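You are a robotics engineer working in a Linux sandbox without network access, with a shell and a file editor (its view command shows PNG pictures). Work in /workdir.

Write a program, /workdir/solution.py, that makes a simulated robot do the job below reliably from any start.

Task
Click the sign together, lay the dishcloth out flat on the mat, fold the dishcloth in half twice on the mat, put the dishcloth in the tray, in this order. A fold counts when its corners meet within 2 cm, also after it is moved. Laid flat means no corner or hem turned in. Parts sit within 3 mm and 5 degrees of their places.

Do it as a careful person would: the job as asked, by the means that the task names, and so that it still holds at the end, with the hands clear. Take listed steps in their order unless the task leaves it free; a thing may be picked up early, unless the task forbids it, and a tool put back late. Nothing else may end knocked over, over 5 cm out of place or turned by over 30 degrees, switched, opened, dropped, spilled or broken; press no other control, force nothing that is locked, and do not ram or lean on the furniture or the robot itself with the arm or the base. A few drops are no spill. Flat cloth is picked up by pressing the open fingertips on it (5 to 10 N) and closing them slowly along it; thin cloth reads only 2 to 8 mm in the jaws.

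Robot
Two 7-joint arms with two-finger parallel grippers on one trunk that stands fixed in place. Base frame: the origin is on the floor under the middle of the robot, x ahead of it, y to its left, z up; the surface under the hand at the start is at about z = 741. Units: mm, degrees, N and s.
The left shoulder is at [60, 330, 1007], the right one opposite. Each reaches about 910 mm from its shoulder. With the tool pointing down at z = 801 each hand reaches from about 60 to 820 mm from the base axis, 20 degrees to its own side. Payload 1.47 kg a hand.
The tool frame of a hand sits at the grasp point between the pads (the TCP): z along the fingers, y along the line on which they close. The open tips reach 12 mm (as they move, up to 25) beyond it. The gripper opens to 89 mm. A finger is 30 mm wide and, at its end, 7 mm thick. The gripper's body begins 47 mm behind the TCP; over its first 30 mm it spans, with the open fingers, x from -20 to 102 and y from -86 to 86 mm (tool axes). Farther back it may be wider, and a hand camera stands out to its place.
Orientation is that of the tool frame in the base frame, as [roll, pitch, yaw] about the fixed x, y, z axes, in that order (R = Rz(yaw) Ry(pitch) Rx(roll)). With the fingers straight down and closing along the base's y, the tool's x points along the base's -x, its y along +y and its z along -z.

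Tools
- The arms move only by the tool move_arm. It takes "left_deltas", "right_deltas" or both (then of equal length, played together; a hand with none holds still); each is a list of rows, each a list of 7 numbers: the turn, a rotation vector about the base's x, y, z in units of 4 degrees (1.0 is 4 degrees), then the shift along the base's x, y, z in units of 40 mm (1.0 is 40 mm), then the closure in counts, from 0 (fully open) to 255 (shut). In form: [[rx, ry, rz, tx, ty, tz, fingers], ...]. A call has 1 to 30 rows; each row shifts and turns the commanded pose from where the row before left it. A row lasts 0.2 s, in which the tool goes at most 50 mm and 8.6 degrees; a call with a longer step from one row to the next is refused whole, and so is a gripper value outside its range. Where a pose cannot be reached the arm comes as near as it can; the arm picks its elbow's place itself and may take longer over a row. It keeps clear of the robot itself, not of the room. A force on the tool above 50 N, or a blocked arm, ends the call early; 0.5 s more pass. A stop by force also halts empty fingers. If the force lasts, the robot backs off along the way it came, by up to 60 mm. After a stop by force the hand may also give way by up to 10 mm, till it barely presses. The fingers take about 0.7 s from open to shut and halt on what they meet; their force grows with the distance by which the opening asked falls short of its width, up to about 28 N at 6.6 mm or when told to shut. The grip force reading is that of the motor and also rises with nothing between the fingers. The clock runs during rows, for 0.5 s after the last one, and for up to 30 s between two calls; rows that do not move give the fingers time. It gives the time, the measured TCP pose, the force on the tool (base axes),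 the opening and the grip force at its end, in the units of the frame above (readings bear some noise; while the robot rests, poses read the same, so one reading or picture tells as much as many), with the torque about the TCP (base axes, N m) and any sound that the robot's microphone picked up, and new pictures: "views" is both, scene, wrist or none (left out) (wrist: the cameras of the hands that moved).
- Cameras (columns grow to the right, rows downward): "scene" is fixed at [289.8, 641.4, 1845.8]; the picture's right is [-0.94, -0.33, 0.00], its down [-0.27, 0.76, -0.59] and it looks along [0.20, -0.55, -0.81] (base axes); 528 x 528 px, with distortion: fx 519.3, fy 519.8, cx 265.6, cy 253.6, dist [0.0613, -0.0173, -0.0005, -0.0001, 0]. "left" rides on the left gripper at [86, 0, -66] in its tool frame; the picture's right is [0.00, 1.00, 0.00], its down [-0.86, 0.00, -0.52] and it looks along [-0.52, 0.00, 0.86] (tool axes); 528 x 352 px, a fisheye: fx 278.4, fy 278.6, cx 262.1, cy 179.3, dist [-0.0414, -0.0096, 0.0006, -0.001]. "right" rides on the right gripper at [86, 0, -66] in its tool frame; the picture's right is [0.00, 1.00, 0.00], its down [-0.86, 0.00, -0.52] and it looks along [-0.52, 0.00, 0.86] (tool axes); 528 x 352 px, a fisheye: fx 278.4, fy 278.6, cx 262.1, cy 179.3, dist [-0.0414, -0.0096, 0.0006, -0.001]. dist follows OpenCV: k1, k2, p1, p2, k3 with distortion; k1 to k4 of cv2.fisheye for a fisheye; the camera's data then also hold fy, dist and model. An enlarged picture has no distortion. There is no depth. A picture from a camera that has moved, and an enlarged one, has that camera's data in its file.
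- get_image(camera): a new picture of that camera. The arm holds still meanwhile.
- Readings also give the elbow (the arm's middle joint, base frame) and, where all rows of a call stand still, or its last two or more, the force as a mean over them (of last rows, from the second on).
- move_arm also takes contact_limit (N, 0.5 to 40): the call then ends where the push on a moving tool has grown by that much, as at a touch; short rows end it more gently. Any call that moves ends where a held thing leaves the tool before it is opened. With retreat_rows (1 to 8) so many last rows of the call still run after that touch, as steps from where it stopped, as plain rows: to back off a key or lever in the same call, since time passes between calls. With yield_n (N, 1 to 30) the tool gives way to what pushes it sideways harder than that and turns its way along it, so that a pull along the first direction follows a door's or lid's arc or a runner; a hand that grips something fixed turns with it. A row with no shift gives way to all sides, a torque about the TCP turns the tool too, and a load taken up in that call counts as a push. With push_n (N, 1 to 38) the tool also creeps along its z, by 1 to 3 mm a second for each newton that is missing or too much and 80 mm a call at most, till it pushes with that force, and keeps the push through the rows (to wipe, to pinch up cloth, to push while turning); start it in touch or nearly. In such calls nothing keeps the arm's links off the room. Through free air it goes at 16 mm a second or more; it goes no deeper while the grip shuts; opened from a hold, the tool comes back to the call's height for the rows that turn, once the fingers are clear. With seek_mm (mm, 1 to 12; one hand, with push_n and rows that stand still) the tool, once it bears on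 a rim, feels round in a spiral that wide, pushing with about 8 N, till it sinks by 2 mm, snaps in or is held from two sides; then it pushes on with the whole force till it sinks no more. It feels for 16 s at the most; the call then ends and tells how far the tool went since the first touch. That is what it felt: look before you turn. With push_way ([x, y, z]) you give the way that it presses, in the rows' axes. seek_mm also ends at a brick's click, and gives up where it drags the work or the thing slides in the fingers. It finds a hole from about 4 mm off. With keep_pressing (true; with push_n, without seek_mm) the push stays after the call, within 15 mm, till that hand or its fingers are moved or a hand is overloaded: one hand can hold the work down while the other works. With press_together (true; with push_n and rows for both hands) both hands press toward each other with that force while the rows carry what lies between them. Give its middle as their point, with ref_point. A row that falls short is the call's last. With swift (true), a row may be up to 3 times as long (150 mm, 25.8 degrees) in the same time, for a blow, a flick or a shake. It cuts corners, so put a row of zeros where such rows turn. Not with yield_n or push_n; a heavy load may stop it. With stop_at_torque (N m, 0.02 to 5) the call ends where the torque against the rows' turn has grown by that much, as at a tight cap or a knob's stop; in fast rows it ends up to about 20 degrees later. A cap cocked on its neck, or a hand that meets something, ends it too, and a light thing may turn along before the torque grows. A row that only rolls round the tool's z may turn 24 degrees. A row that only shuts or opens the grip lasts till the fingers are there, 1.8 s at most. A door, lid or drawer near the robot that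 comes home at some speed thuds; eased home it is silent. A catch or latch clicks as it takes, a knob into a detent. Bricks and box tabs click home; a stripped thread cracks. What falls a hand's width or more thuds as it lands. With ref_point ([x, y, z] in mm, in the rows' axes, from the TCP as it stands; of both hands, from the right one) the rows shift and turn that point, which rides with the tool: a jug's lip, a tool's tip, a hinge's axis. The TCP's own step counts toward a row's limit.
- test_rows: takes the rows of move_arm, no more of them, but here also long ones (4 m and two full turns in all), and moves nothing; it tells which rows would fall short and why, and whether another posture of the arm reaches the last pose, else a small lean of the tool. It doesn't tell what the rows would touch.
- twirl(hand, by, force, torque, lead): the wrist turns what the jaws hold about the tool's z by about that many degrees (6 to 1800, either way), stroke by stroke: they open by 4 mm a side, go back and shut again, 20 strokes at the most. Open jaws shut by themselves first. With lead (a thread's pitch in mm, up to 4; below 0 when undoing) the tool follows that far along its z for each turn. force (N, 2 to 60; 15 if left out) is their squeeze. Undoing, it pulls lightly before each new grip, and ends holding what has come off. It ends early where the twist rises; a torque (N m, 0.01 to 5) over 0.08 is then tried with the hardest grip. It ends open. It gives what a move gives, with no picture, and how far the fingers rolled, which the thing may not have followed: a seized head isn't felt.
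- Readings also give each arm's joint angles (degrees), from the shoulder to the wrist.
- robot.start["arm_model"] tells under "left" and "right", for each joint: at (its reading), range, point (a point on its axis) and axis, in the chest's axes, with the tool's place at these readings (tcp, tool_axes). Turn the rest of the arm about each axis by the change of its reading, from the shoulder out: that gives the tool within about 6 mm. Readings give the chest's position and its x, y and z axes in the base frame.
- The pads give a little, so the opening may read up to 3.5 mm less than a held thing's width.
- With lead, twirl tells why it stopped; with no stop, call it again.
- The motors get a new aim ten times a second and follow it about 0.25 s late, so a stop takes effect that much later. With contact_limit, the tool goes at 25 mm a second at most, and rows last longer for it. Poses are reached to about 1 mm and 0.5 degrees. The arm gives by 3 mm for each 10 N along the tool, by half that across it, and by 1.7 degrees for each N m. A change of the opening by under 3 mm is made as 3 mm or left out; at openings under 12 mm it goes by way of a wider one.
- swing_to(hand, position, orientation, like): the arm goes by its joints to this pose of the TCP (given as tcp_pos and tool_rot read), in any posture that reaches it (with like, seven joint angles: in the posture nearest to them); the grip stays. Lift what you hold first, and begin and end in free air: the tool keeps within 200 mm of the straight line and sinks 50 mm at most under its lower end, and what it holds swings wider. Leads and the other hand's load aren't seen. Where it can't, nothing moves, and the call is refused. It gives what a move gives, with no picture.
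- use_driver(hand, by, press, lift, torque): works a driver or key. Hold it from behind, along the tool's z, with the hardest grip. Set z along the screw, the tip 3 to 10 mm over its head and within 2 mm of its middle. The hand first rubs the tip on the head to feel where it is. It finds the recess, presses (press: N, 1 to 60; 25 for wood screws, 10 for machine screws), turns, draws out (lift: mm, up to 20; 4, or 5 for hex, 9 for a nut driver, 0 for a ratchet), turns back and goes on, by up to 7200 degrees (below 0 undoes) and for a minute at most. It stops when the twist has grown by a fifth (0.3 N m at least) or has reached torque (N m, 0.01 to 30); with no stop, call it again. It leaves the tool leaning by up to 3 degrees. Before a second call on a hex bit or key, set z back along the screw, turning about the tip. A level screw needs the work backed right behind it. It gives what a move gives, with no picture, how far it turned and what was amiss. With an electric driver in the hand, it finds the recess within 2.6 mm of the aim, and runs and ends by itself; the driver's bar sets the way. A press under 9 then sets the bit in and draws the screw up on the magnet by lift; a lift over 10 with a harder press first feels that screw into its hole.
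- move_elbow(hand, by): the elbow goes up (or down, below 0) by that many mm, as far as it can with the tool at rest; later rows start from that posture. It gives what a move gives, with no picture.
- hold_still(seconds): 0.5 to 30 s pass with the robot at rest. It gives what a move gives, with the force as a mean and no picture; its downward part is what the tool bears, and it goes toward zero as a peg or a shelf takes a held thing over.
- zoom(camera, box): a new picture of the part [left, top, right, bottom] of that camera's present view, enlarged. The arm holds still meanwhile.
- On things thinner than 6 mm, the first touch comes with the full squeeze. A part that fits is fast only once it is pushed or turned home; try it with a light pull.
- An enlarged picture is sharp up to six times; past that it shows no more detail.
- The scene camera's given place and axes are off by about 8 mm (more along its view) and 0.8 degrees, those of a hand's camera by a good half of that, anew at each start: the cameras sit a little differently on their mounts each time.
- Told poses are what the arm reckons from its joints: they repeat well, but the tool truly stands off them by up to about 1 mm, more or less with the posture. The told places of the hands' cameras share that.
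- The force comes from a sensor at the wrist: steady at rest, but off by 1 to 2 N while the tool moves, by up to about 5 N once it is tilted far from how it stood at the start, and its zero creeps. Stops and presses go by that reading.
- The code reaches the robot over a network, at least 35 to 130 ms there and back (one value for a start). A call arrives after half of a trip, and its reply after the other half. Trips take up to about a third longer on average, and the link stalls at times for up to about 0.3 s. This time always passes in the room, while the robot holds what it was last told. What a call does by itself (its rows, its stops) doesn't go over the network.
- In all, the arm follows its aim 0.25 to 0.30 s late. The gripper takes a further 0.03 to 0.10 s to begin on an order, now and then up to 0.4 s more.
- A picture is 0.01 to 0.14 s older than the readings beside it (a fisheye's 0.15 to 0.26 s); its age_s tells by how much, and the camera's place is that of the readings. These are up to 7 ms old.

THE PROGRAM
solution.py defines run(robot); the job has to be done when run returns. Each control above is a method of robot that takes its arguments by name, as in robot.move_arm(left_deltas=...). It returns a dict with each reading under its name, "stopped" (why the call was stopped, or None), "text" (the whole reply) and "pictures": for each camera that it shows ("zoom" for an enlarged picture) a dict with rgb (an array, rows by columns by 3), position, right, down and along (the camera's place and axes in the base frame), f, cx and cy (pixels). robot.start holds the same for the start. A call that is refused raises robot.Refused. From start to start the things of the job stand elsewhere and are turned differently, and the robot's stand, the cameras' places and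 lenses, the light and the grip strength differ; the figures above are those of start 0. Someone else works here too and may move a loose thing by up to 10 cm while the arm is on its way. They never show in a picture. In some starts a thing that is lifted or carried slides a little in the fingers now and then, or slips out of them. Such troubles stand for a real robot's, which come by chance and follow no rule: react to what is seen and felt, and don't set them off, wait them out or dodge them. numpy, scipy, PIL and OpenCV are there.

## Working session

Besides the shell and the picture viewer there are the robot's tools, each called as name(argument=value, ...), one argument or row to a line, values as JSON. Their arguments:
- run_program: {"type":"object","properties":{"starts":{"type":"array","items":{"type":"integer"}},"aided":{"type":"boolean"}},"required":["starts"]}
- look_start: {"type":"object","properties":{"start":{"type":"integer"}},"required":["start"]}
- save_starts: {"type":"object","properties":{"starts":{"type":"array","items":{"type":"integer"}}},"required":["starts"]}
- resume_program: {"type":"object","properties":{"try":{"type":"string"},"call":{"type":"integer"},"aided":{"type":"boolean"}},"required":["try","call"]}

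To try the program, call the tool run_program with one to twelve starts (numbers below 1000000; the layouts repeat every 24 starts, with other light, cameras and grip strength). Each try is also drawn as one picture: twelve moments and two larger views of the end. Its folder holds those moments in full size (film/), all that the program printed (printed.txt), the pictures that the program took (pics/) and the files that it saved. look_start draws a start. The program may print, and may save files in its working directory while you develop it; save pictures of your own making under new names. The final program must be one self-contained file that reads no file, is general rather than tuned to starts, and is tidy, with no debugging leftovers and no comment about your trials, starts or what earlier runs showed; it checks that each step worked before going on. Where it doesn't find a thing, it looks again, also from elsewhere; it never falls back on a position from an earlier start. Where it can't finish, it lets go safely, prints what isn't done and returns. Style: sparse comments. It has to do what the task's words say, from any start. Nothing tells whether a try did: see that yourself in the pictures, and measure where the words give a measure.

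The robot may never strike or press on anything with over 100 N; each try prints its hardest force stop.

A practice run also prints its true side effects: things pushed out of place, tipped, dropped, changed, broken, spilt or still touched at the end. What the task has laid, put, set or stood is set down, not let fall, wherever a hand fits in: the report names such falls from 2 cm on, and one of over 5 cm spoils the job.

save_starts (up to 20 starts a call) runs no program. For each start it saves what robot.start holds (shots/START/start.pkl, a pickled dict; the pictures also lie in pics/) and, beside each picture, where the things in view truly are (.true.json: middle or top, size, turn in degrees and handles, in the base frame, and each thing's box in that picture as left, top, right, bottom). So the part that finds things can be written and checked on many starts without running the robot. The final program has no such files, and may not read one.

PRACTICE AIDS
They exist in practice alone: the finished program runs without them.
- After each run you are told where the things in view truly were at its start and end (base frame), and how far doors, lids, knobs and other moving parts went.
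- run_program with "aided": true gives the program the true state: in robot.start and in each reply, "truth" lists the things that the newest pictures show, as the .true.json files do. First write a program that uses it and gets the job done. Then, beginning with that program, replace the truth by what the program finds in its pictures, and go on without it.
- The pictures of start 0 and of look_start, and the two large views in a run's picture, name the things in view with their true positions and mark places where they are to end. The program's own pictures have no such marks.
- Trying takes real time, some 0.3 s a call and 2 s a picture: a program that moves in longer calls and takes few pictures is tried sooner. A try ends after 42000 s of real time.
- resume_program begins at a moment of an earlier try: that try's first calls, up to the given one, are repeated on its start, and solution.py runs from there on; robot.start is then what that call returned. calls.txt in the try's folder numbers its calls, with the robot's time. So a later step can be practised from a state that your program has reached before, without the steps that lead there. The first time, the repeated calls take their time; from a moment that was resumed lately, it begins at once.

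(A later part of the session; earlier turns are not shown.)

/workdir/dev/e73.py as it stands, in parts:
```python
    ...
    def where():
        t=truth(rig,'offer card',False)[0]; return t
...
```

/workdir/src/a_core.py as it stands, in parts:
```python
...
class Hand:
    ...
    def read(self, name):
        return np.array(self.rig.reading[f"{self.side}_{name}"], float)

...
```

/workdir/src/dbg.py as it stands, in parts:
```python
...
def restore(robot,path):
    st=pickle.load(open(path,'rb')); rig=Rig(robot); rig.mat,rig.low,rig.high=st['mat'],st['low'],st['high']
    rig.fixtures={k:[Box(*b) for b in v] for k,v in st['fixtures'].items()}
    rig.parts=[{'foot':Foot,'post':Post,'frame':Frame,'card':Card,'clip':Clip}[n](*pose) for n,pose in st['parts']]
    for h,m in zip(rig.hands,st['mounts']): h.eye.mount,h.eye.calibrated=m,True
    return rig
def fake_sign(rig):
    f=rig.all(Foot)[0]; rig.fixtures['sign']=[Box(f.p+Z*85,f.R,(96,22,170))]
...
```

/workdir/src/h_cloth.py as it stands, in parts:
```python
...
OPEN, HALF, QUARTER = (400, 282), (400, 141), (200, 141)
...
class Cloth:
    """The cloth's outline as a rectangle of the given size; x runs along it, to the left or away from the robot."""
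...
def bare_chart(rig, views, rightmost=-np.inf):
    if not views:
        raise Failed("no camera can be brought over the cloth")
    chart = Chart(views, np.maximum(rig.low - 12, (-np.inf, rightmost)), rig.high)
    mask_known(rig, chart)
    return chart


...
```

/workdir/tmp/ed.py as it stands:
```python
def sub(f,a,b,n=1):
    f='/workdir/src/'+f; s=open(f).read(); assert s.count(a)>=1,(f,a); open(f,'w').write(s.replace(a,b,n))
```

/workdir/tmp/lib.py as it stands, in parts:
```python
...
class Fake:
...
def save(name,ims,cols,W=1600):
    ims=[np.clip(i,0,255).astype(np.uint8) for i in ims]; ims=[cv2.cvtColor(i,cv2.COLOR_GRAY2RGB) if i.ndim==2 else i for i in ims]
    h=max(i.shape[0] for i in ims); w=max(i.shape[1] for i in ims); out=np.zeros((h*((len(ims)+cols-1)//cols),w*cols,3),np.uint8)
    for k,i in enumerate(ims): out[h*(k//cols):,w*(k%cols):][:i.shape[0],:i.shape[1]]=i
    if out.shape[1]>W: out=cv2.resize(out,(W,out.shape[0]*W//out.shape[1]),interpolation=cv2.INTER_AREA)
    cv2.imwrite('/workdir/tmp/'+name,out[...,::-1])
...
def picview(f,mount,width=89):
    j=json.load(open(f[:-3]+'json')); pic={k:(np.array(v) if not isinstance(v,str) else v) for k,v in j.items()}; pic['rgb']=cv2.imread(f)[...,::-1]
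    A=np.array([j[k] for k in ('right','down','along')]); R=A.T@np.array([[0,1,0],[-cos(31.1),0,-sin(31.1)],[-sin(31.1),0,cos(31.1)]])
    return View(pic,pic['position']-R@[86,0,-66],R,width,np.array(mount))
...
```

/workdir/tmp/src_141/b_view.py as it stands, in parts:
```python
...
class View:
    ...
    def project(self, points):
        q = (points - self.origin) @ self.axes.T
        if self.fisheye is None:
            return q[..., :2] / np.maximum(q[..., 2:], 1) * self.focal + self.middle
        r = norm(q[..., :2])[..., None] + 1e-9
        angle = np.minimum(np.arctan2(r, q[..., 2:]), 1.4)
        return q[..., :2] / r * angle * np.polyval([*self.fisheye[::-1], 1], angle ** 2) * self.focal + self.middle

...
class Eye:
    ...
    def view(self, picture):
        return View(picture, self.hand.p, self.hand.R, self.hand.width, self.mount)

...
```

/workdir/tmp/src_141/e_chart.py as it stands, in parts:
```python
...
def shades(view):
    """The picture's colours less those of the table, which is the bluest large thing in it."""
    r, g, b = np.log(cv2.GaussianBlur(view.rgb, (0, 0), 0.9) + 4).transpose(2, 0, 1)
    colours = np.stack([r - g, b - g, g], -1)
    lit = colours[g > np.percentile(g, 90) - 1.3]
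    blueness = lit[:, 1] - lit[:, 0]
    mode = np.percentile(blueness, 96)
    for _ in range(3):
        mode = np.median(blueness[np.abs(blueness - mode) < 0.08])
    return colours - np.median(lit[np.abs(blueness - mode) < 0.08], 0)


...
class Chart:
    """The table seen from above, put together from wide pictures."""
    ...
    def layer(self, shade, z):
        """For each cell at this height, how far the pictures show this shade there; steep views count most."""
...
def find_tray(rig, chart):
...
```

run_program(
  starts=[132,133,134,135,136,137,138,139,140,141,142,143],
  aided=true,
)

```text
start 132: the program ran to its end; ended at 604 s after 383 calls; force stops 0; side effects: none; picture: runs/144_start132/film.png
truly, at the start (base frame, mm): card frame middle [670.0, -179.0, 768.0], turned 164.0 degrees; offer card middle [667.0, 197.0, 778.0], turned -78.0 degrees; header clip middle [578.0, 326.0, 755.0], turned 92.0 degrees; sign post middle [657.0, -271.0, 749.0], turned -3.0 degrees; sign post middle [686.0, -101.0, 749.0], turned -130.0 degrees; dishcloth middle [389.0, 295.0, 738.0], its own corners [[229.0, 465.0, 707.0], [228.0, 188.0, 672.0], [565.0, 133.0, 742.0], [595.0, 389.0, 745.0]], 91% lying open; mat top [440.0, -50.0, 741.0], turned -90.0 degrees; show tray top [509.0, -455.0, 744.0], turned -94.0 degrees; tray middle [509.0, -455.0, 771.0], turned -94.0 degrees; sign foot middle [665.0, 50.0, 752.0], turned -90.0 degrees; card block middle [665.0, 196.0, 750.0], turned -78.0 degrees; leaflet middle [857.0, 59.0, 873.0], turned -91.0 degrees
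truly, at the end (base frame, mm): card frame middle [670.0, -179.0, 768.0], turned 164.0 degrees; offer card middle [667.0, 197.0, 778.0], turned -78.0 degrees; header clip middle [578.0, 326.0, 755.0], turned 92.0 degrees; sign post middle [607.0, -341.0, 749.0], turned -90.0 degrees; sign post middle [665.0, 82.0, 790.0], turned -156.0 degrees; dishcloth middle [324.0, 296.0, 717.0], its own corners [[238.0, 464.0, 620.0], [234.0, 186.0, 587.0], [481.0, 134.0, 742.0], [513.0, 414.0, 741.0]], 73% lying open; mat top [440.0, -50.0, 741.0], turned -90.0 degrees; show tray top [509.0, -455.0, 744.0], turned -94.0 degrees; tray middle [509.0, -455.0, 772.0], turned -94.0 degrees
Trying again: the post has been moved.
Stopped: the post was not found.
Not done: clicking the sign together; laying the cloth out; folding the cloth; putting the cloth in the tray.

start 133: the program ran to its end; ended at 1098 s after 713 calls; force stops 0; side effects: none; picture: runs/144_start133/film.png
truly, at the start (base frame, mm): card frame middle [709.0, -202.0, 768.0], turned -128.0 degrees; offer card middle [615.0, 223.0, 778.0], turned -64.0 degrees; header clip middle [547.0, 405.0, 755.0], turned 57.0 degrees; sign post middle [599.0, -66.0, 775.0], turned -109.0 degrees; sign post middle [591.0, -142.0, 749.0], turned -141.0 degrees; dishcloth middle [373.0, 349.0, 742.0], its own corners [[222.0, 549.0, 741.0], [165.0, 282.0, 697.0], [521.0, 160.0, 742.0], [585.0, 426.0, 751.0]], 100% lying open; mat top [390.0, -50.0, 741.0], turned -90.0 degrees; show tray top [501.0, -437.0, 744.0], turned -84.0 degrees; sign foot middle [615.0, 50.0, 752.0], turned -90.0 degrees; card block middle [613.0, 223.0, 750.0], turned -64.0 degrees; tray middle [501.0, -437.0,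 771.0], turned -84.0 degrees; leaflet middle [774.0, 87.0, 873.0], turned -91.0 degrees
truly, at the end (base frame, mm): card frame middle [615.0, 51.0, 842.0], turned -91.0 degrees; offer card middle [615.0, 52.0, 860.0], turned -91.0 degrees; header clip middle [616.0, 52.0, 895.0], turned -91.0 degrees; sign post middle [615.0, 18.0, 790.0], turned -110.0 degrees; sign post middle [615.0, 82.0, 790.0], turned 144.0 degrees; dishcloth middle [441.0, -426.0, 750.0], its own corners [[492.0, -329.0, 761.0], [493.0, -332.0, 756.0], [490.0, -324.0, 766.0], [494.0, -324.0, 764.0]], 27% lying open; mat top [390.0, -50.0, 741.0], turned -90.0 degrees; show tray top [501.0, -437.0, 744.0], turned -84.0 degrees; tray middle [501.0, -437.0, 771.0], turned -84.0 degrees
Trying again: the post does not go in.
Trying again: the left arm was stopped: stopped (left hand): the held thing left the tool; the commanded pose is now the measured one.
Trying again: the clip slipped out of the fingers.
Done.

start 134: the program ran to its end; ended at 1046 s after 655 calls; force stops 0; side effects: none; picture: runs/144_start134/film.png
truly, at the start (base frame, mm): card frame middle [751.0, -263.0, 768.0], turned -141.0 degrees; offer card middle [763.0, 161.0, 778.0], turned -71.0 degrees; header clip middle [779.0, 326.0, 755.0], turned -79.0 degrees; sign post middle [690.0, 205.0, 749.0], turned -34.0 degrees; sign post middle [721.0, -60.0, 749.0], turned 54.0 degrees; dishcloth middle [510.0, 308.0, 739.0], its own corners [[378.0, 523.0, 741.0], [322.0, 264.0, 675.0], [637.0, 106.0, 742.0], [742.0, 358.0, 741.0]], 100% lying open; mat top [540.0, -50.0, 741.0], turned -90.0 degrees; show tray top [629.0, -493.0, 744.0], turned -84.0 degrees
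truly, at the end (base frame, mm): card frame middle [765.0, 50.0, 842.0], turned 90.0 degrees; offer card middle [764.0, 51.0, 860.0], turned -90.0 degrees; header clip middle [763.0, 51.0, 895.0], turned -90.0 degrees; sign post middle [765.0, 82.0, 790.0], turned 158.0 degrees; sign post middle [765.0, 18.0, 790.0], turned -160.0 degrees; dishcloth middle [559.0, -484.0, 751.0], its own corners [[614.0, -388.0, 759.0], [597.0, -384.0, 767.0], [601.0, -383.0, 766.0], [600.0, -384.0, 761.0]], 26% lying open; mat top [540.0, -50.0, 741.0], turned -90.0 degrees; show tray top [629.0, -493.0, 744.0], turned -84.0 degrees; tray middle [629.0, -493.0, 771.0], turned -84.0 degrees
Done.

start 135: the program ran to its end; ended at 754 s after 482 calls; force stops 0; side effects: none; picture: runs/144_start135/film.png
truly, at the start (base frame, mm): card frame middle [660.0, -177.0, 768.0], turned -77.0 degrees; offer card middle [705.0, 235.0, 778.0], turned -63.0 degrees; header clip middle [572.0, 276.0, 756.0], turned 88.0 degrees; sign post middle [616.0, 240.0, 749.0], turned 106.0 degrees; sign post middle [681.0, -8.0, 749.0], turned -111.0 degrees; dishcloth middle [481.0, 402.0, 741.0], its own corners [[234.0, 454.0, 741.0], [347.0, 196.0, 742.0], [717.0, 353.0, 741.0], [604.0, 610.0, 741.0]], 100% lying open; mat top [440.0, 0.0, 741.0], turned -90.0 degrees; show tray top [496.0, -448.0, 744.0], turned -103.0 degrees; card block middle [703.0, 235.0, 750.0], turned -63.0 degrees; sign foot middle [665.0, 100.0, 752.0], turned -90.0 degrees
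truly, at the end (base frame, mm): card frame middle [665.0, 101.0, 842.0], turned -90.0 degrees; offer card middle [665.0, 101.0, 860.0], turned -90.0 degrees; header clip middle [664.0, 102.0, 895.0], turned 90.0 degrees; sign post middle [665.0, 69.0, 790.0], turned 176.0 degrees; sign post middle [665.0, 133.0, 790.0], turned 158.0 degrees; dishcloth middle [440.0, -415.0, 751.0], its own corners [[506.0, -336.0, 770.0], [506.0, -335.0, 769.0], [504.0, -329.0, 777.0], [504.0, -330.0, 772.0]], 25% lying open; mat top [440.0, 0.0, 741.0], turned -90.0 degrees; show tray top [496.0, -448.0, 744.0], turned -103.0 degrees; tray middle [496.0, -448.0, 771.0], turned -103.0 degrees
Trying again: the clip has been moved.
Done.

start 136: the program ran to its end; ended at 1016 s after 684 calls; force stops 0; side effects: none; picture: runs/144_start136/film.png
truly, at the start (base frame, mm): card frame middle [685.0, -271.0, 768.0], turned 109.0 degrees; offer card middle [735.0, 154.0, 778.0], turned -93.0 degrees; header clip middle [654.0, 177.0, 755.0], turned -109.0 degrees; sign post middle [696.0, -180.0, 749.0], turned 25.0 degrees; sign post middle [771.0, -290.0, 749.0], turned -121.0 degrees; dishcloth middle [474.0, 249.0, 742.0], its own corners [[279.0, 408.0, 740.0], [264.0, 128.0, 729.0], [661.0, 114.0, 754.0], [680.0, 375.0, 741.0]], 100% lying open; mat top [490.0, -100.0, 741.0], turned -90.0 degrees; show tray top [609.0, -524.0, 744.0], turned -99.0 degrees; tray middle [609.0, -524.0, 771.0], turned -99.0 degrees; card block middle [734.0, 154.0, 750.0], turned -93.0 degrees; sign foot middle [715.0, 0.0, 752.0], turned -90.0 degrees
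truly, at the end (base frame, mm): card frame middle [716.0, -2.0, 842.0], turned -90.0 degrees; offer card middle [715.0, -2.0, 860.0], turned -90.0 degrees; header clip middle [714.0, -1.0, 895.0], turned -90.0 degrees; sign post middle [715.0, -33.0, 790.0], turned -94.0 degrees; sign post middle [715.0, 31.0, 790.0], turned -76.0 degrees; dishcloth middle [542.0, -500.0, 750.0], its own corners [[593.0, -406.0, 773.0], [591.0, -406.0, 771.0], [593.0, -405.0, 771.0], [595.0, -407.0, 764.0]], 26% lying open; mat top [490.0, -100.0, 741.0], turned -90.0 degrees; show tray top [609.0, -524.0, 744.0], turned -99.0 degrees; tray middle [609.0, -524.0, 771.0], turned -99.0 degrees
Trying again: the frame does not go in.
Done.

start 137: the program ran to its end; ended at 768 s after 470 calls; force stops 0; side effects: none; picture: runs/144_start137/film.png
truly, at the start (base frame, mm): card frame middle [640.0, -146.0, 769.0], turned -168.0 degrees; offer card middle [687.0, 216.0, 778.0], turned -70.0 degrees; header clip middle [717.0, 326.0, 755.0], turned -90.0 degrees; sign post middle [650.0, -49.0, 749.0], turned 162.0 degrees; sign post middle [723.0, -103.0, 749.0], turned -98.0 degrees; dishcloth middle [384.0, 328.0, 736.0], its own corners [[231.0, 485.0, 689.0], [228.0, 206.0, 674.0], [569.0, 178.0, 742.0], [584.0, 459.0, 741.0]], 92% lying open; mat top [440.0, 0.0, 741.0], turned -90.0 degrees; show tray top [495.0, -425.0, 744.0], turned -99.0 degrees; tray middle [495.0, -425.0, 771.0], turned -99.0 degrees; card block middle [686.0, 215.0, 750.0], turned -70.0 degrees; sign foot middle [665.0, 100.0, 752.0], turned -90.0 degrees
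truly, at the end (base frame, mm): card frame middle [665.0, 99.0, 842.0], turned -90.0 degrees; offer card middle [665.0, 100.0, 860.0], turned -90.0 degrees; header clip middle [665.0, 100.0, 895.0], turned -89.0 degrees; sign post middle [665.0, 68.0, 790.0], turned -150.0 degrees; sign post middle [665.0, 132.0, 790.0], turned -150.0 degrees; dishcloth middle [431.0, -396.0, 751.0], its own corners [[491.0, -316.0, 768.0], [484.0, -308.0, 773.0], [486.0, -305.0, 776.0], [489.0, -306.0, 771.0]], 25% lying open; mat top [440.0, 0.0, 741.0], turned -90.0 degrees; show tray top [495.0, -425.0, 744.0], turned -99.0 degrees; tray middle [495.0, -425.0, 771.0], turned -99.0 degrees
Done.

start 138: the program ran to its end; ended at 817 s after 542 calls; force stops 0; side effects: none; picture: runs/144_start138/film.png
truly, at the start (base frame, mm): card frame middle [701.0, 25.0, 768.0], turned 112.0 degrees; offer card middle [765.0, 292.0, 778.0], turned -102.0 degrees; header clip middle [727.0, 407.0, 755.0], turned -135.0 degrees; sign post middle [688.0, 313.0, 749.0], turned -3.0 degrees; sign post middle [674.0, -82.0, 750.0], turned 31.0 degrees; dishcloth middle [455.0, 448.0, 739.0], its own corners [[269.0, 574.0, 696.0], [268.0, 294.0, 726.0], [664.0, 328.0, 741.0], [637.0, 608.0, 741.0]], 100% lying open; mat top [490.0, 50.0, 741.0], turned -90.0 degrees; show tray top [561.0, -386.0, 744.0], turned -88.0 degrees; card block middle [763.0, 292.0, 750.0], turned -102.0 degrees; sign foot middle [715.0, 150.0, 752.0], turned -90.0 degrees
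truly, at the end (base frame, mm): card frame middle [715.0, 151.0, 842.0], turned 90.0 degrees; offer card middle [714.0, 151.0, 860.0], turned 90.0 degrees; header clip middle [713.0, 150.0, 895.0], turned 90.0 degrees; sign post middle [715.0, 118.0, 790.0], turned -25.0 degrees; sign post middle [715.0, 182.0, 790.0], turned 168.0 degrees; dishcloth middle [505.0, -368.0, 750.0], its own corners [[563.0, -278.0, 765.0], [561.0, -277.0, 762.0], [555.0, -270.0, 773.0], [558.0, -271.0, 768.0]], 26% lying open; mat top [490.0, 50.0, 741.0], turned -90.0 degrees; show tray top [561.0, -386.0, 744.0], turned -88.0 degrees; tray middle [561.0, -386.0, 771.0], turned -88.0 degrees
Trying again: the left hand did not arrive: stopped in row 5 (left hand): the held thing left the tool; the commanded pose is now the measured one.
Trying again: the post slipped out of the fingers.
Trying again: the left hand did not arrive: stopped in row 5 (left hand): the held thing left the tool; the commanded pose is now the measured one.
Trying again: the post slipped out of the fingers.
Done.

start 139: the program ran to its end; ended at 832 s after 548 calls; force stops 0; side effects: none; picture: runs/144_start139/film.png
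truly, at the start (base frame, mm): card frame middle [669.0, -75.0, 768.0], turned -85.0 degrees; offer card middle [709.0, 313.0, 778.0], turned -87.0 degrees; header clip middle [718.0, 443.0, 755.0], turned -23.0 degrees; sign post middle [704.0, 47.0, 749.0], turned 46.0 degrees; sign post middle [780.0, -97.0, 749.0], turned -25.0 degrees; dishcloth middle [473.0, 459.0, 740.0], its own corners [[259.0, 562.0, 708.0], [298.0, 286.0, 741.0], [694.0, 361.0, 741.0], [638.0, 637.0, 741.0]], 100% lying open; mat top [490.0, 50.0, 741.0], turned -90.0 degrees; show tray top [551.0, -321.0, 744.0], turned -99.0 degrees; tray middle [551.0, -321.0, 771.0], turned -99.0 degrees; card block middle [707.0, 313.0, 750.0], turned -87.0 degrees; sign foot middle [715.0, 150.0, 752.0], turned -90.0 degrees
truly, at the end (base frame, mm): card frame middle [715.0, 150.0, 842.0], turned -91.0 degrees; offer card middle [715.0, 151.0, 860.0], turned -91.0 degrees; header clip middle [714.0, 153.0, 895.0], turned -91.0 degrees; sign post middle [715.0, 182.0, 790.0], turned -180.0 degrees; sign post middle [715.0, 118.0, 790.0], turned 179.0 degrees; dishcloth middle [499.0, 158.0, 746.0], its own corners [[555.0, 258.0, 753.0], [562.0, 253.0, 745.0], [569.0, 254.0, 743.0], [569.0, 250.0, 742.0]], 27% lying open; mat top [490.0, 50.0, 741.0], turned -90.0 degrees; show tray top [551.0, -321.0, 744.0], turned -99.0 degrees; tray middle [551.0, -321.0, 771.0], turned -99.0 degrees
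Trying again: the right hand did not arrive: stopped in row 3 (right hand): the held thing left the tool; the commanded pose is now the measured one.
Trying again: the post slipped out of the fingers.
Trying again: the foot has been moved.
Trying again: the tray is not in sight.
Trying again: the tray is not in sight.
Trying again: the second fold is not neat.
Stopped: it failed three times.
Not done: folding the cloth; putting the cloth in the tray.

start 140: the program ran to its end; ended at 880 s after 558 calls; force stops 0; side effects: none; picture: runs/144_start140/film.png
truly, at the start (base frame, mm): card frame middle [681.0, -186.0, 768.0], turned -6.0 degrees; offer card middle [641.0, 204.0, 778.0], turned -94.0 degrees; header clip middle [622.0, 384.0, 755.0], turned 91.0 degrees; sign post middle [790.0, -135.0, 749.0], turned 11.0 degrees; sign post middle [662.0, -80.0, 749.0], turned 113.0 degrees; dishcloth middle [410.0, 331.0, 740.0], its own corners [[216.0, 466.0, 708.0], [216.0, 185.0, 727.0], [615.0, 202.0, 741.0], [599.0, 483.0, 741.0]], 100% lying open; mat top [440.0, -50.0, 741.0], turned -90.0 degrees; show tray top [522.0, -482.0, 744.0], turned -93.0 degrees; card block middle [639.0, 204.0, 750.0], turned -94.0 degrees; sign foot middle [665.0, 50.0, 752.0], turned -90.0 degrees; tray middle [522.0, -482.0, 771.0], turned -93.0 degrees
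truly, at the end (base frame, mm): card frame middle [665.0, 50.0, 842.0], turned 90.0 degrees; offer card middle [665.0, 51.0, 860.0], turned -90.0 degrees; header clip middle [665.0, 51.0, 895.0], turned -90.0 degrees; sign post middle [665.0, 18.0, 790.0], turned -179.0 degrees; sign post middle [665.0, 82.0, 790.0], turned -150.0 degrees; dishcloth middle [463.0, -458.0, 751.0], its own corners [[532.0, -373.0, 763.0], [528.0, -375.0, 760.0], [523.0, -364.0, 774.0], [526.0, -366.0, 770.0]], 27% lying open; mat top [440.0, -50.0, 741.0], turned -90.0 degrees; show tray top [522.0, -482.0, 744.0], turned -93.0 degrees; tray middle [522.0, -482.0, 772.0], turned -93.0 degrees
Trying again: the post has been moved.
Done.

start 141: the program ran to its end; ended at 838 s after 506 calls; force stops 0; side effects: none; picture: runs/144_start141/film.png
truly, at the start (base frame, mm): card frame middle [787.0, -276.0, 768.0], turned 92.0 degrees; offer card middle [685.0, 183.0, 778.0], turned -116.0 degrees; header clip middle [790.0, 311.0, 755.0], turned -82.0 degrees; sign post middle [626.0, -139.0, 749.0], turned 47.0 degrees; sign post middle [629.0, -279.0, 749.0], turned -42.0 degrees; dishcloth middle [414.0, 388.0, 740.0], its own corners [[208.0, 456.0, 683.0], [266.0, 192.0, 741.0], [646.0, 324.0, 741.0], [550.0, 588.0, 741.0]], 100% lying open; mat top [440.0, -50.0, 741.0], turned -90.0 degrees; show tray top [554.0, -489.0, 744.0], turned -91.0 degrees; tray middle [554.0, -489.0, 771.0], turned -91.0 degrees; sign foot middle [665.0, 50.0, 752.0], turned -90.0 degrees
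truly, at the end (base frame, mm): card frame middle [665.0, 50.0, 842.0], turned 90.0 degrees; offer card middle [664.0, 50.0, 860.0], turned 90.0 degrees; header clip middle [663.0, 50.0, 895.0], turned -90.0 degrees; sign post middle [665.0, 82.0, 790.0], turned -139.0 degrees; sign post middle [665.0, 18.0, 790.0], turned -138.0 degrees; dishcloth middle [482.0, -467.0, 751.0], its own corners [[526.0, -375.0, 773.0], [523.0, -374.0, 772.0], [526.0, -369.0, 777.0], [529.0, -371.0, 773.0]], 26% lying open; mat top [440.0, -50.0, 741.0], turned -90.0 degrees; show tray top [554.0, -489.0, 744.0], turned -91.0 degrees; tray middle [554.0, -489.0, 771.0], turned -91.0 degrees
Done.

start 142: the program ran to its end; ended at 786 s after 497 calls; force stops 0; side effects: none; picture: runs/144_start142/film.png
truly, at the start (base frame, mm): card frame middle [702.0, -204.0, 768.0], turned -170.0 degrees; offer card middle [639.0, 302.0, 778.0], turned -62.0 degrees; header clip middle [679.0, 409.0, 755.0], turned 107.0 degrees; sign post middle [761.0, -99.0, 749.0], turned -139.0 degrees; sign post middle [645.0, -81.0, 749.0], turned -127.0 degrees; dishcloth middle [405.0, 338.0, 739.0], its own corners [[227.0, 515.0, 731.0], [223.0, 237.0, 686.0], [576.0, 168.0, 742.0], [620.0, 446.0, 741.0]], 100% lying open; mat top [440.0, 0.0, 741.0], turned -90.0 degrees; show tray top [540.0, -423.0, 744.0], turned -98.0 degrees; tray middle [540.0, -423.0, 771.0], turned -98.0 degrees
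truly, at the end (base frame, mm): card frame middle [665.0, 100.0, 842.0], turned -89.0 degrees; offer card middle [665.0, 99.0, 860.0], turned -89.0 degrees; header clip middle [666.0, 101.0, 895.0], turned 91.0 degrees; sign post middle [665.0, 68.0, 790.0], turned -150.0 degrees; sign post middle [665.0, 132.0, 790.0], turned -153.0 degrees; dishcloth middle [480.0, -394.0, 751.0], its own corners [[536.0, -309.0, 772.0], [537.0, -309.0, 769.0], [533.0, -301.0, 780.0], [534.0, -302.0, 774.0]], 26% lying open; mat top [440.0, 0.0, 741.0], turned -90.0 degrees; show tray top [540.0, -423.0, 744.0], turned -98.0 degrees; tray middle [540.0, -423.0, 771.0], turned -98.0 degrees
Trying again: the foot has been moved.
Done.

start 143: the program ran to its end; ended at 301 s after 195 calls; force stops 0; side effects: none; picture: runs/144_start143/film.png
truly, at the start (base frame, mm): card frame middle [769.0, -265.0, 768.0], turned -172.0 degrees; offer card middle [757.0, 193.0, 778.0], turned -61.0 degrees; header clip middle [639.0, 404.0, 755.0], turned -21.0 degrees; sign post middle [698.0, -104.0, 749.0], turned 169.0 degrees; sign post middle [768.0, 85.0, 749.0], turned 62.0 degrees; dishcloth middle [460.0, 263.0, 740.0], its own corners [[267.0, 393.0, 703.0], [269.0, 113.0, 731.0], [666.0, 141.0, 741.0], [633.0, 399.0, 772.0]], 100% lying open; mat top [490.0, -50.0, 741.0], turned -90.0 degrees; show tray top [537.0, -486.0, 744.0], turned -103.0 degrees; tray middle [537.0, -486.0, 771.0], turned -103.0 degrees; sign foot middle [715.0, 50.0, 752.0], turned -90.0 degrees; card block middle [756.0, 192.0, 750.0], turned -61.0 degrees
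truly, at the end (base frame, mm): card frame middle [769.0, -265.0, 768.0], turned -172.0 degrees; offer card middle [754.0, 202.0, 778.0], turned -60.0 degrees; header clip middle [639.0, 404.0, 755.0], turned -21.0 degrees; sign post middle [490.0, -84.0, 750.0], turned -149.0 degrees; sign post middle [794.0, 160.0, 749.0], turned -13.0 degrees; dishcloth middle [460.0, 263.0, 740.0], its own corners [[267.0, 393.0, 703.0], [269.0, 113.0, 731.0], [666.0, 141.0, 741.0], [633.0, 399.0, 772.0]], 100% lying open; mat top [490.0, -50.0, 741.0], turned -90.0 degrees; show tray top [537.0, -486.0, 744.0], turned -103.0 degrees; tray middle [537.0, -486.0, 771.0], turned -103.0 degrees
Trying again: the right arm was stopped: stopped (right hand): the held thing left the tool; the commanded pose is now the measured one.
Trying again: the post slipped out of the fingers.
Trying again: the left arm was stopped: stopped (left hand): the held thing left the tool; the commanded pose is now the measured one.
Trying again: the post slipped out of the fingers.
Trying again: no hand can get at the post.
Trying again: no hand can get at the post.
Trying again: no hand can get at the post.
Trying again: no hand can get at the post.
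Trying again: no hand can get at the post.
Trying again: no hand can get at the post.
Trying again: no hand can get at the post.
Trying again: no hand can get at the post.
Trying again: no hand can get at the post.
Stopped: the post could not be fitted.
Not done: clicking the sign together; laying the cloth out; folding the cloth; putting the cloth in the tray.
```

```bash
cd /workdir && cp solution.py tmp/final_144.py; ls runs/144_start132/pics | grep png | tr '\n' ' '; echo; ls runs/144_start139/pics | grep png | tail -22 | tr '\n' ' '; cat pk.sh ms.sh
```

```text
000_left.png 000_right.png 000_scene.png 006_left.png 009_left.png 013_left.png 020_right.png 024_right.png 028_right.png 033_left.png 034_zoom.png 038_zoom.png 041_zoom.png 048_zoom.png 051_zoom.png 058_zoom.png 064_zoom.png 067_zoom.png 074_zoom.png 077_zoom.png 081_zoom.png 084_zoom.png 088_zoom.png 094_zoom.png 097_zoom.png 103_left.png 104_zoom.png 108_left.png 109_zoom.png 113_left.png 114_zoom.png 119_right.png 120_zoom.png 124_right.png 125_zoom.png 131_right.png 134_right.png 135_zoom.png 139_right.png 140_zoom.png 143_right.png 144_zoom.png 149_zoom.png 164_zoom.png 165_zoom.png 166_zoom.png 167_zoom.png 190_zoom.png 197_zoom.png 203_right.png 204_zoom.png 207_right.png 208_zoom.png 212_right.png 213_zoom.png 218_left.png 225_right.png 240_left.png 243_left.png 247_left.png 253_right.png 256_right.png 260_right.png 263_right.png 264_zoom.png 267_right.png 270_right.png 274_right.png 277_right.png 280_right.png 281_zoom.png 284_right.png 285_zoom.png 289_right.png 290_zoom.png 293_right.png 294_zoom.png 297_right.png 300_right.png 304_right.png 310_left.png 313_left.png 316_left.png 322_right.png 325_right.png 328_right.png 332_left.png 336_left.png 339_left.png 342_left.png 345_left.png 348_left.png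 352_left.png 355_left.png 358_left.png 363_right.png 367_right.png 368_zoom.png 371_right.png 375_left.png 378_left.png 381_left.png 386_right.png 389_right.png 392_right.png 395_right.png 398_right.png 401_right.png 402_zoom.png 406_right.png 409_right.png 410_zoom.png 413_right.png 416_right.png 419_right.png 422_right.png 423_zoom.png 
429_zoom.png 430_zoom.png 431_zoom.png 432_zoom.png 480_zoom.png 483_left.png 488_right.png 504_left.png 509_right.png 512_right.png 515_right.png 540_left.png 546_right.png 562_left.png 570_right.png 573_right.png 576_right.png 579_right.png 582_right.png 586_right.png 591_left.png 596_right.png #!/bin/bash
# pk.sh cols glob... : last matching picture(s) of each run
cd /workdir; rm -f tmp/a.png; python3 - "$@" <<'P'
import sys,glob,cv2,numpy as np
exec(open('tmp/lib.py').read().split('def save')[1].split('def closeups')[0].join(['def save','']))
cols,W,sl,pat=int(sys.argv[1]),int(sys.argv[2]),sys.argv[3],sys.argv[4]; ims=[]
for d in sys.argv[5:]:
    for f in eval('sorted(glob.glob(d+"/pics/"+pat))[%s]'%sl):
        im=np.uint8(255*(cv2.imread(f)[...,::-1]/255)**.8).copy(); cv2.putText(im,d.split('start')[-1]+' '+f.split('/')[-1][:-4],(5,22),0,.7,(255,0,255),2); ims.append(im)
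save('a.png',ims,cols,W)
P
#!/bin/bash
# ms.sh rundir cols from to
cd /workdir; python3 - "$@" <<'P'
import sys,glob,cv2,numpy as np
exec(open('/workdir/tmp/lib.py').read())
a=sys.argv[1:]; fs=sorted(glob.glob(f'runs/{a[0]}/m[0-9]*.jpg'))[int(a[2]) if len(a)>2 else 0:int(a[3]) if len(a)>3 else None]
save('a.png',[cv2.imread(f)[...,::-1] for f in fs],int(a[1]),int(a[4]) if len(a)>4 else 1800); print(len(fs))
P
```

View /workdir/runs/144_start132/film.png

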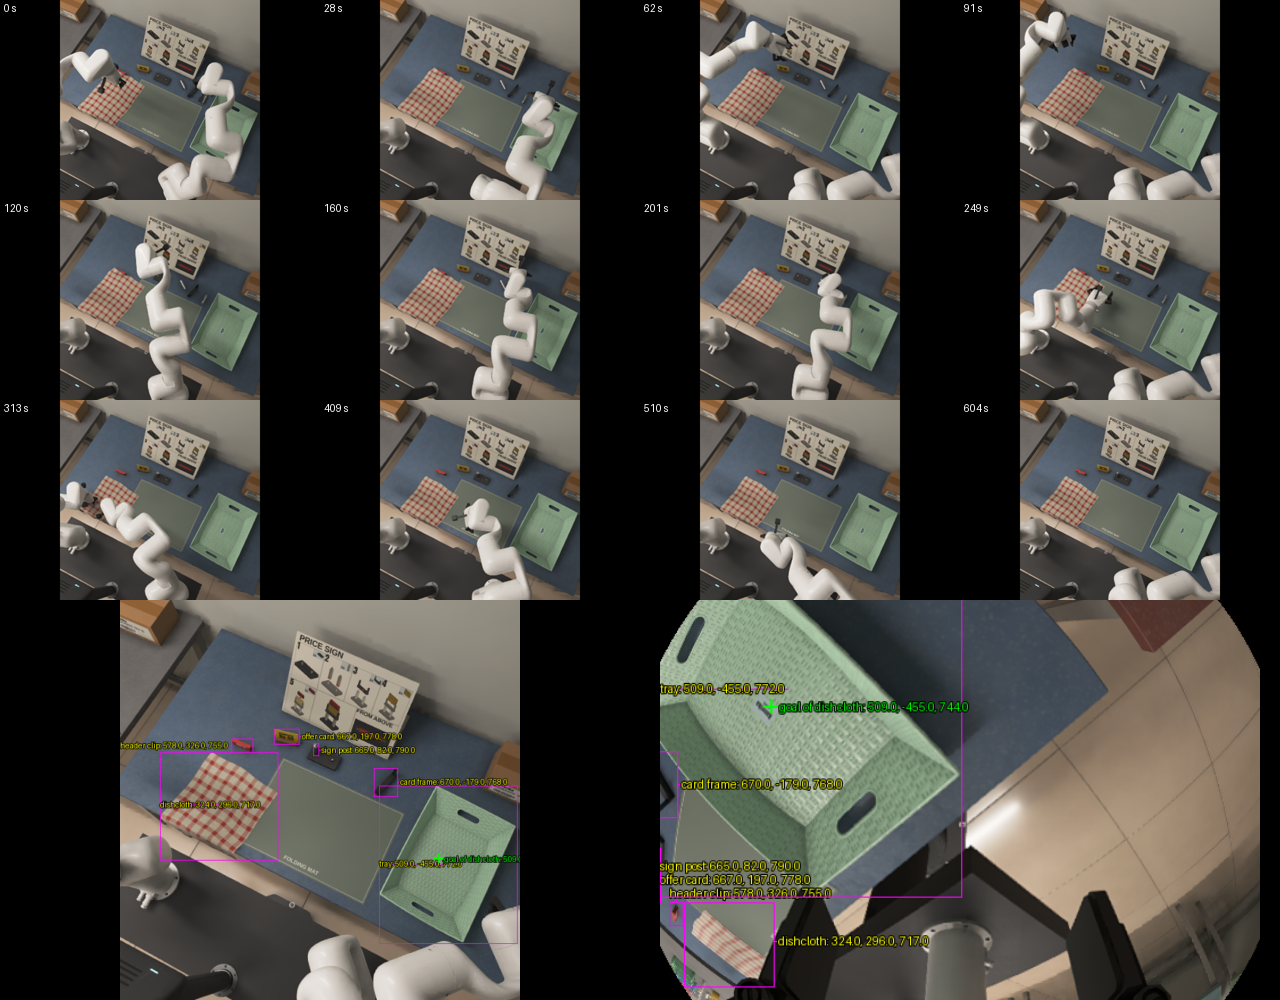

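```bash
cd /workdir && rm -f tmp/a.png && python - <<'E'
exec(open('/workdir/tmp/lib.py').read())
ims=[]
for n in ('197_zoom','203_right','207_right','212_right','253_right','256_right','260_right','328_right','392_right'):
    f='runs/144_start132/pics/%s.png'%n; v=picview(f,np.zeros(6)); im=np.uint8(255*(v.rgb/255)**.7).copy()
    u=v.project(np.array([607,-341,749.])); cv2.circle(im,tuple(np.int32(np.clip(u,-999,999)).tolist()),30,(255,0,255),1); cv2.putText(im,n,(5,22),0,.7,(255,0,255),2); ims.append(im[:352])
save('a.png',ims,3)
E
```

```text
(no output)
```

View /workdir/tmp/a.png

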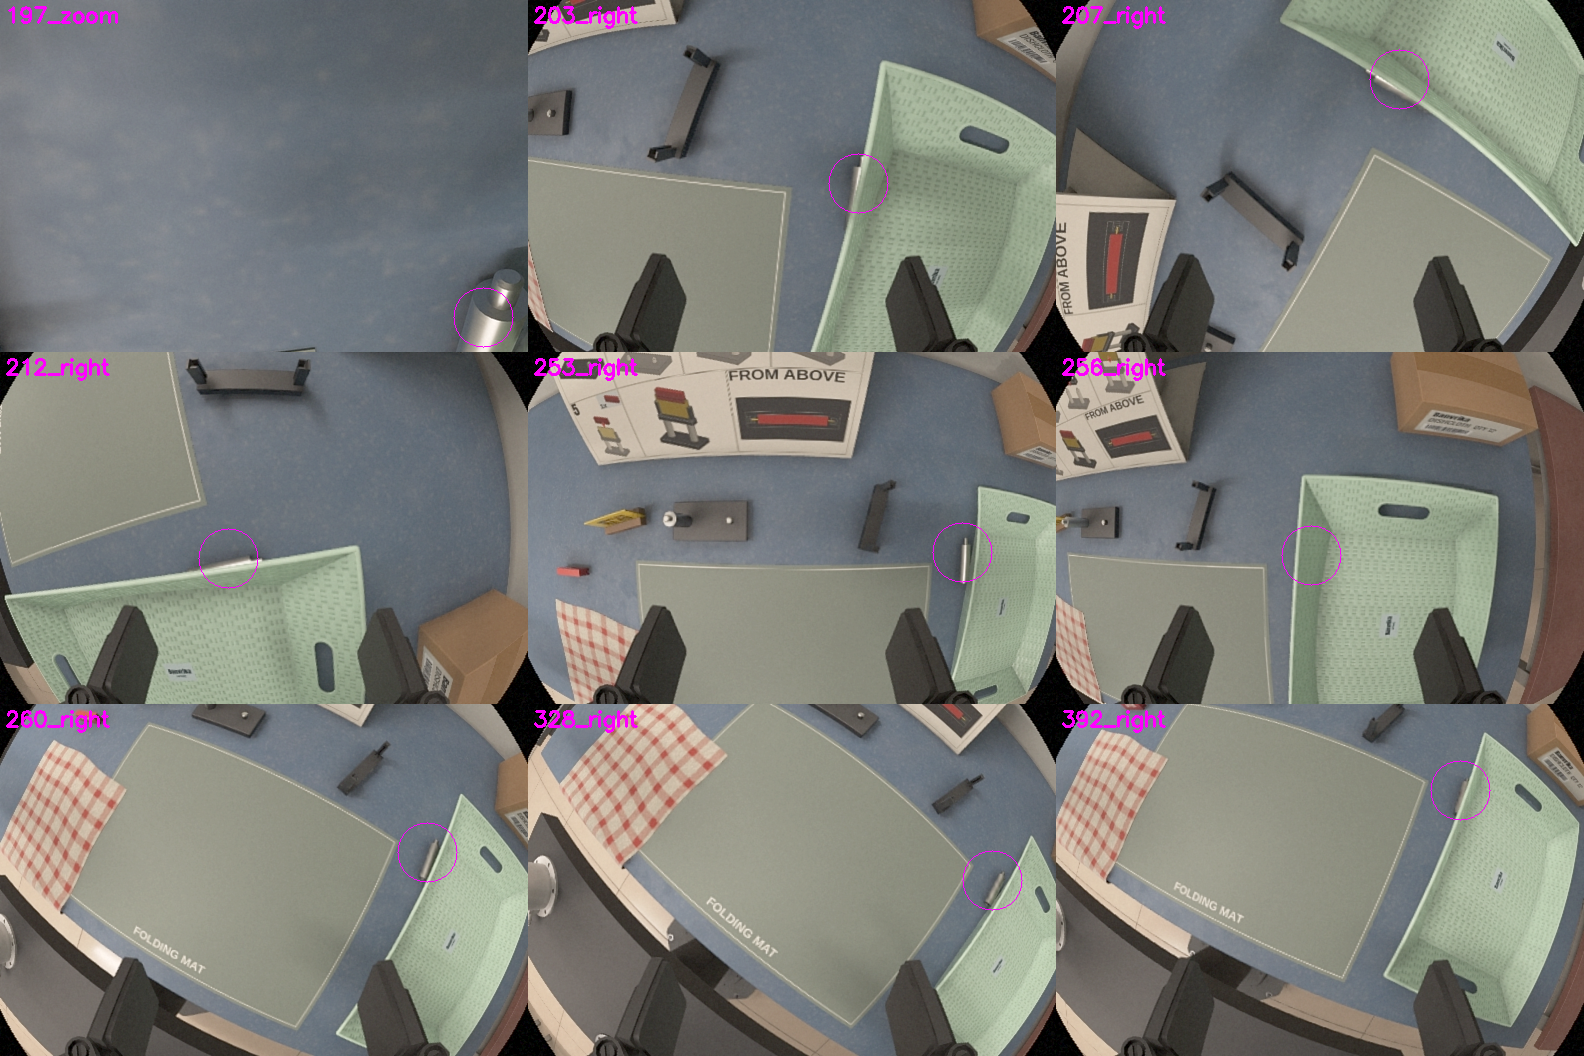

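```bash
cd /workdir && rm -f tmp/a.png && python - <<'E'
exec(open('/workdir/tmp/lib.py').read())
ims=[]
for n in ['139/pics/'+k for k in ('512_right','515_right','573_right','576_right','579_right','582_right','591_left','596_right')]+['143/pics/'+f.split('/')[-1][:-4] for f in sorted(glob.glob('runs/144_start143/pics/*t.png'))[-1:]]:
    f='runs/144_start%s.png'%n; v=picview(f,np.zeros(6)); im=np.uint8(255*(v.rgb/255)**.7).copy()
    cv2.putText(im,n,(5,22),0,.7,(255,0,255),2); ims.append(im[:352])
save('a.png',ims,3)
E
```

```text
(no output)
```

View /workdir/tmp/a.png

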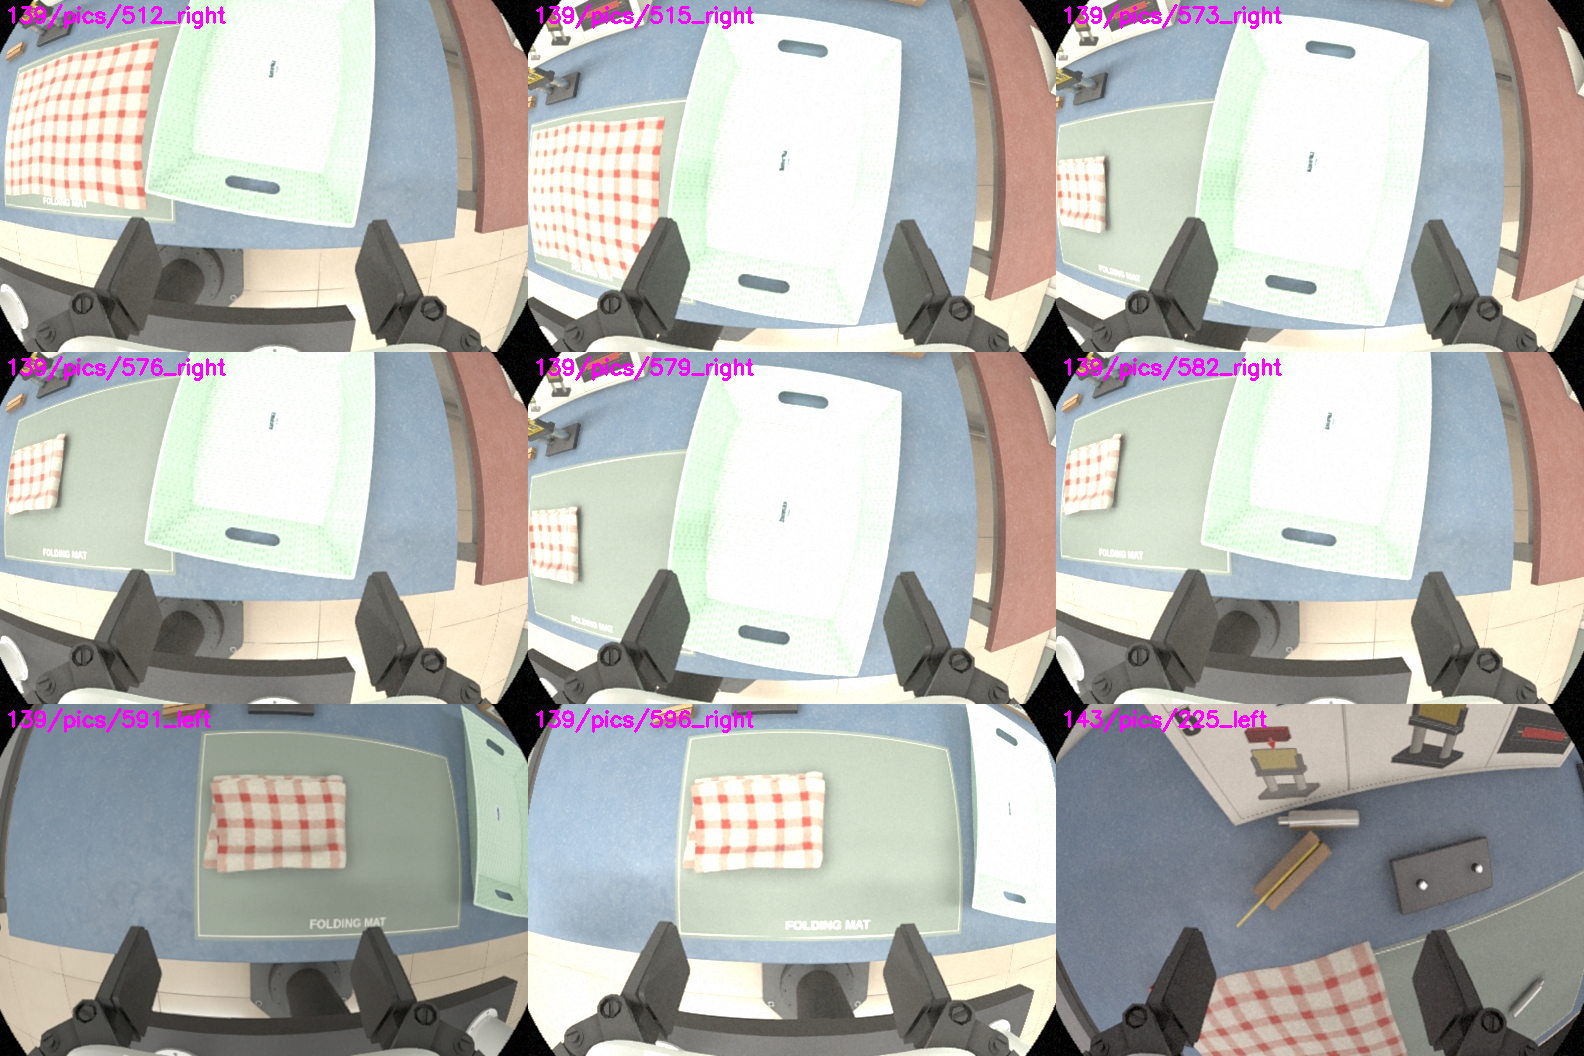

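```bash
cd /workdir && cat > tmp/t139.py <<'E'
exec(open('/workdir/tmp/lib.py').read())
rig=restore(Fake(19),'/workdir/states/91.pkl'); fake_sign(rig); rig.parts=[]
P=lambda n:picview('/workdir/runs/144_start139/pics/%s.png'%n,np.zeros(6))
ims=[]
for vs in (['591_left','596_right'],['591_left'],['596_right']):
    ch=bare_chart(rig,[P(n) for n in vs]); q=Cloth(ch,QUARTER); print(vs,q.match,q.area/q.size.prod(),q.p,q.yaw); ims.append(255*ch.layer('cloth',742)[::-1,::-1][100:,150:520])
save('a.png',ims,3)
import collections
L=[]
for f in glob.glob('/workdir/runs/1[0-4]*_start*/pics/000_[lr]*t.png')+glob.glob('/workdir/shots/*/pics/*_[lr]*t.png'):
    im=cv2.imread(f)[...,::-1].astype(float); r,g,b=im.transpose(2,0,1); m=(b>1.25*r)&(g>25)
    if m.mean()>.03: L.append((f.split('/')[3].split('start')[-1],f[-8:-4],round(np.median(g[m]))))
D={k[:2]:k[2] for k in L}; v=np.array(list(D.values())); print(len(v),np.percentile(v,[0,5,25,50,75,90,95,98,100])); print(sorted(D.items(),key=lambda k:-k[1])[:8],sorted(D.items(),key=lambda k:k[1])[:5])
E
python tmp/t139.py
```

```text
['591_left', '596_right'] 0.7552655 0.8120567375886525 [504. 164. 740.] 90.0
['591_left'] 0.96467084 1.0066666666666666 [502. 164. 740.] 90.0
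['596_right'] 0.5361251 0.5641134751773049 [506. 158. 740.] 90.0
143 [ 59.    75.    83.5   94.   104.   110.   116.9  126.12 138.  ]
[(('139', 'ight'), 138), (('95', 'ight'), 136), (('137', 'left'), 132), (('123', 'left'), 125), (('134', 'left'), 125), (('137', 'ight'), 124), (('87', 'ight'), 120), (('79', 'ight'), 117)] [(('7', 'ight'), 59), (('130', 'ight'), 60), (('127', 'ight'), 63), (('2', 'ight'), 70), (('18', 'ight'), 73)]
```

```bash
cd /workdir && cat > tmp/p.py <<'E'
from ed import sub
sub('e_chart.py','''    """The picture's colours less those of the table, which is the bluest large thing in it."""
    r, g, b = np.log(cv2.GaussianBlur(view.rgb, (0, 0), 0.9) + 4).transpose(2, 0, 1)
''','''    """The picture's colours less those of the table, which is the bluest large thing in it.

    Burnt-out white is taken for cloth next to red stripes, and for the tray or paper elsewhere.
    """
    rgb = cv2.GaussianBlur(view.rgb, (0, 0), 0.9)
    r, g, b = np.log(rgb + 4).transpose(2, 0, 1)
''')
sub('e_chart.py','''    return colours - np.median(lit[np.abs(blueness - mode) < 0.08], 0)
''','''    colours -= np.median(lit[np.abs(blueness - mode) < 0.08], 0)
    burnt = (rgb.max(-1) > 243) & (rgb.min(-1) > 180)
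    striped = cv2.dilate(np.uint8(colours[..., 0] > 0.4), np.ones((25, 25)))[burnt]
    colours[burnt] = np.where(striped[:, None], (0.27, -0.27, 1), (0.13, -0.27, 1))
    return colours
''')
E
cd tmp; python p.py; cd ..; cat > tmp/t139.py <<'E'
exec(open('/workdir/tmp/lib.py').read())
rig=restore(Fake(19),'/workdir/states/91.pkl'); fake_sign(rig); rig.parts=[]
P=lambda n,r='144_start139':picview('/workdir/runs/%s/pics/%s.png'%(r,n),np.zeros(6))
ims=[]
for vs,size in ((['591_left','596_right'],QUARTER),(['596_right'],QUARTER),(['488_right'],OPEN),(['509_right'],OPEN),(['546_right'],HALF),(['540_left'],HALF)):
    ch=bare_chart(rig,[P(n) for n in vs]); q=Cloth(ch,size); print(vs,q.match,q.area/q.size.prod(),q.p,q.yaw); ims.append(255*ch.layer('cloth',742)[::-1,::-1][100:,50:520])
for vs in (['573_right','576_right'],['512_right','515_right'],['020_right','024_right','028_right']):
    try: ch=Chart([P(n) for n in vs]); find_tray(rig,ch); print(rig.fixtures['tray'][0].centre); ims.append(255*ch.layer('tray',803)[::-1,::-1][100:,290:])
    except Exception as e: print(e)
save('a.png',ims,3,1300)
E
rm -f tmp/a.png; python tmp/t139.py; tail -3 log.txt; rm -f log.txt
```

```text
['591_left', '596_right'] 0.9059601 0.9975886524822695 [502. 162. 740.] 90.0
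['596_right'] 0.820749 0.9181560283687943 [506. 160. 740.] 90.0
['488_right'] 0.74991226 0.7639361702127659 [476. 464. 740.] 11.0
['509_right'] 0.93157464 0.9662765957446808 [498.  70. 740.] 88.5
['546_right'] 0.9103812 0.9650354609929078 [512. 104. 740.] 88.0
['540_left'] 0.89987826 0.9559574468085107 [508. 112. 740.] 88.0
[ 556. -322.  772.]
[ 554. -320.  772.]
[Errno 2] No such file or directory: '/workdir/runs/144_start139/pics/028_right.json'
#0 tray sure 0.85 [ 556. -322.  740.] -9.5
#0 tray sure 0.85 [ 554. -320.  740.] -9.5
```

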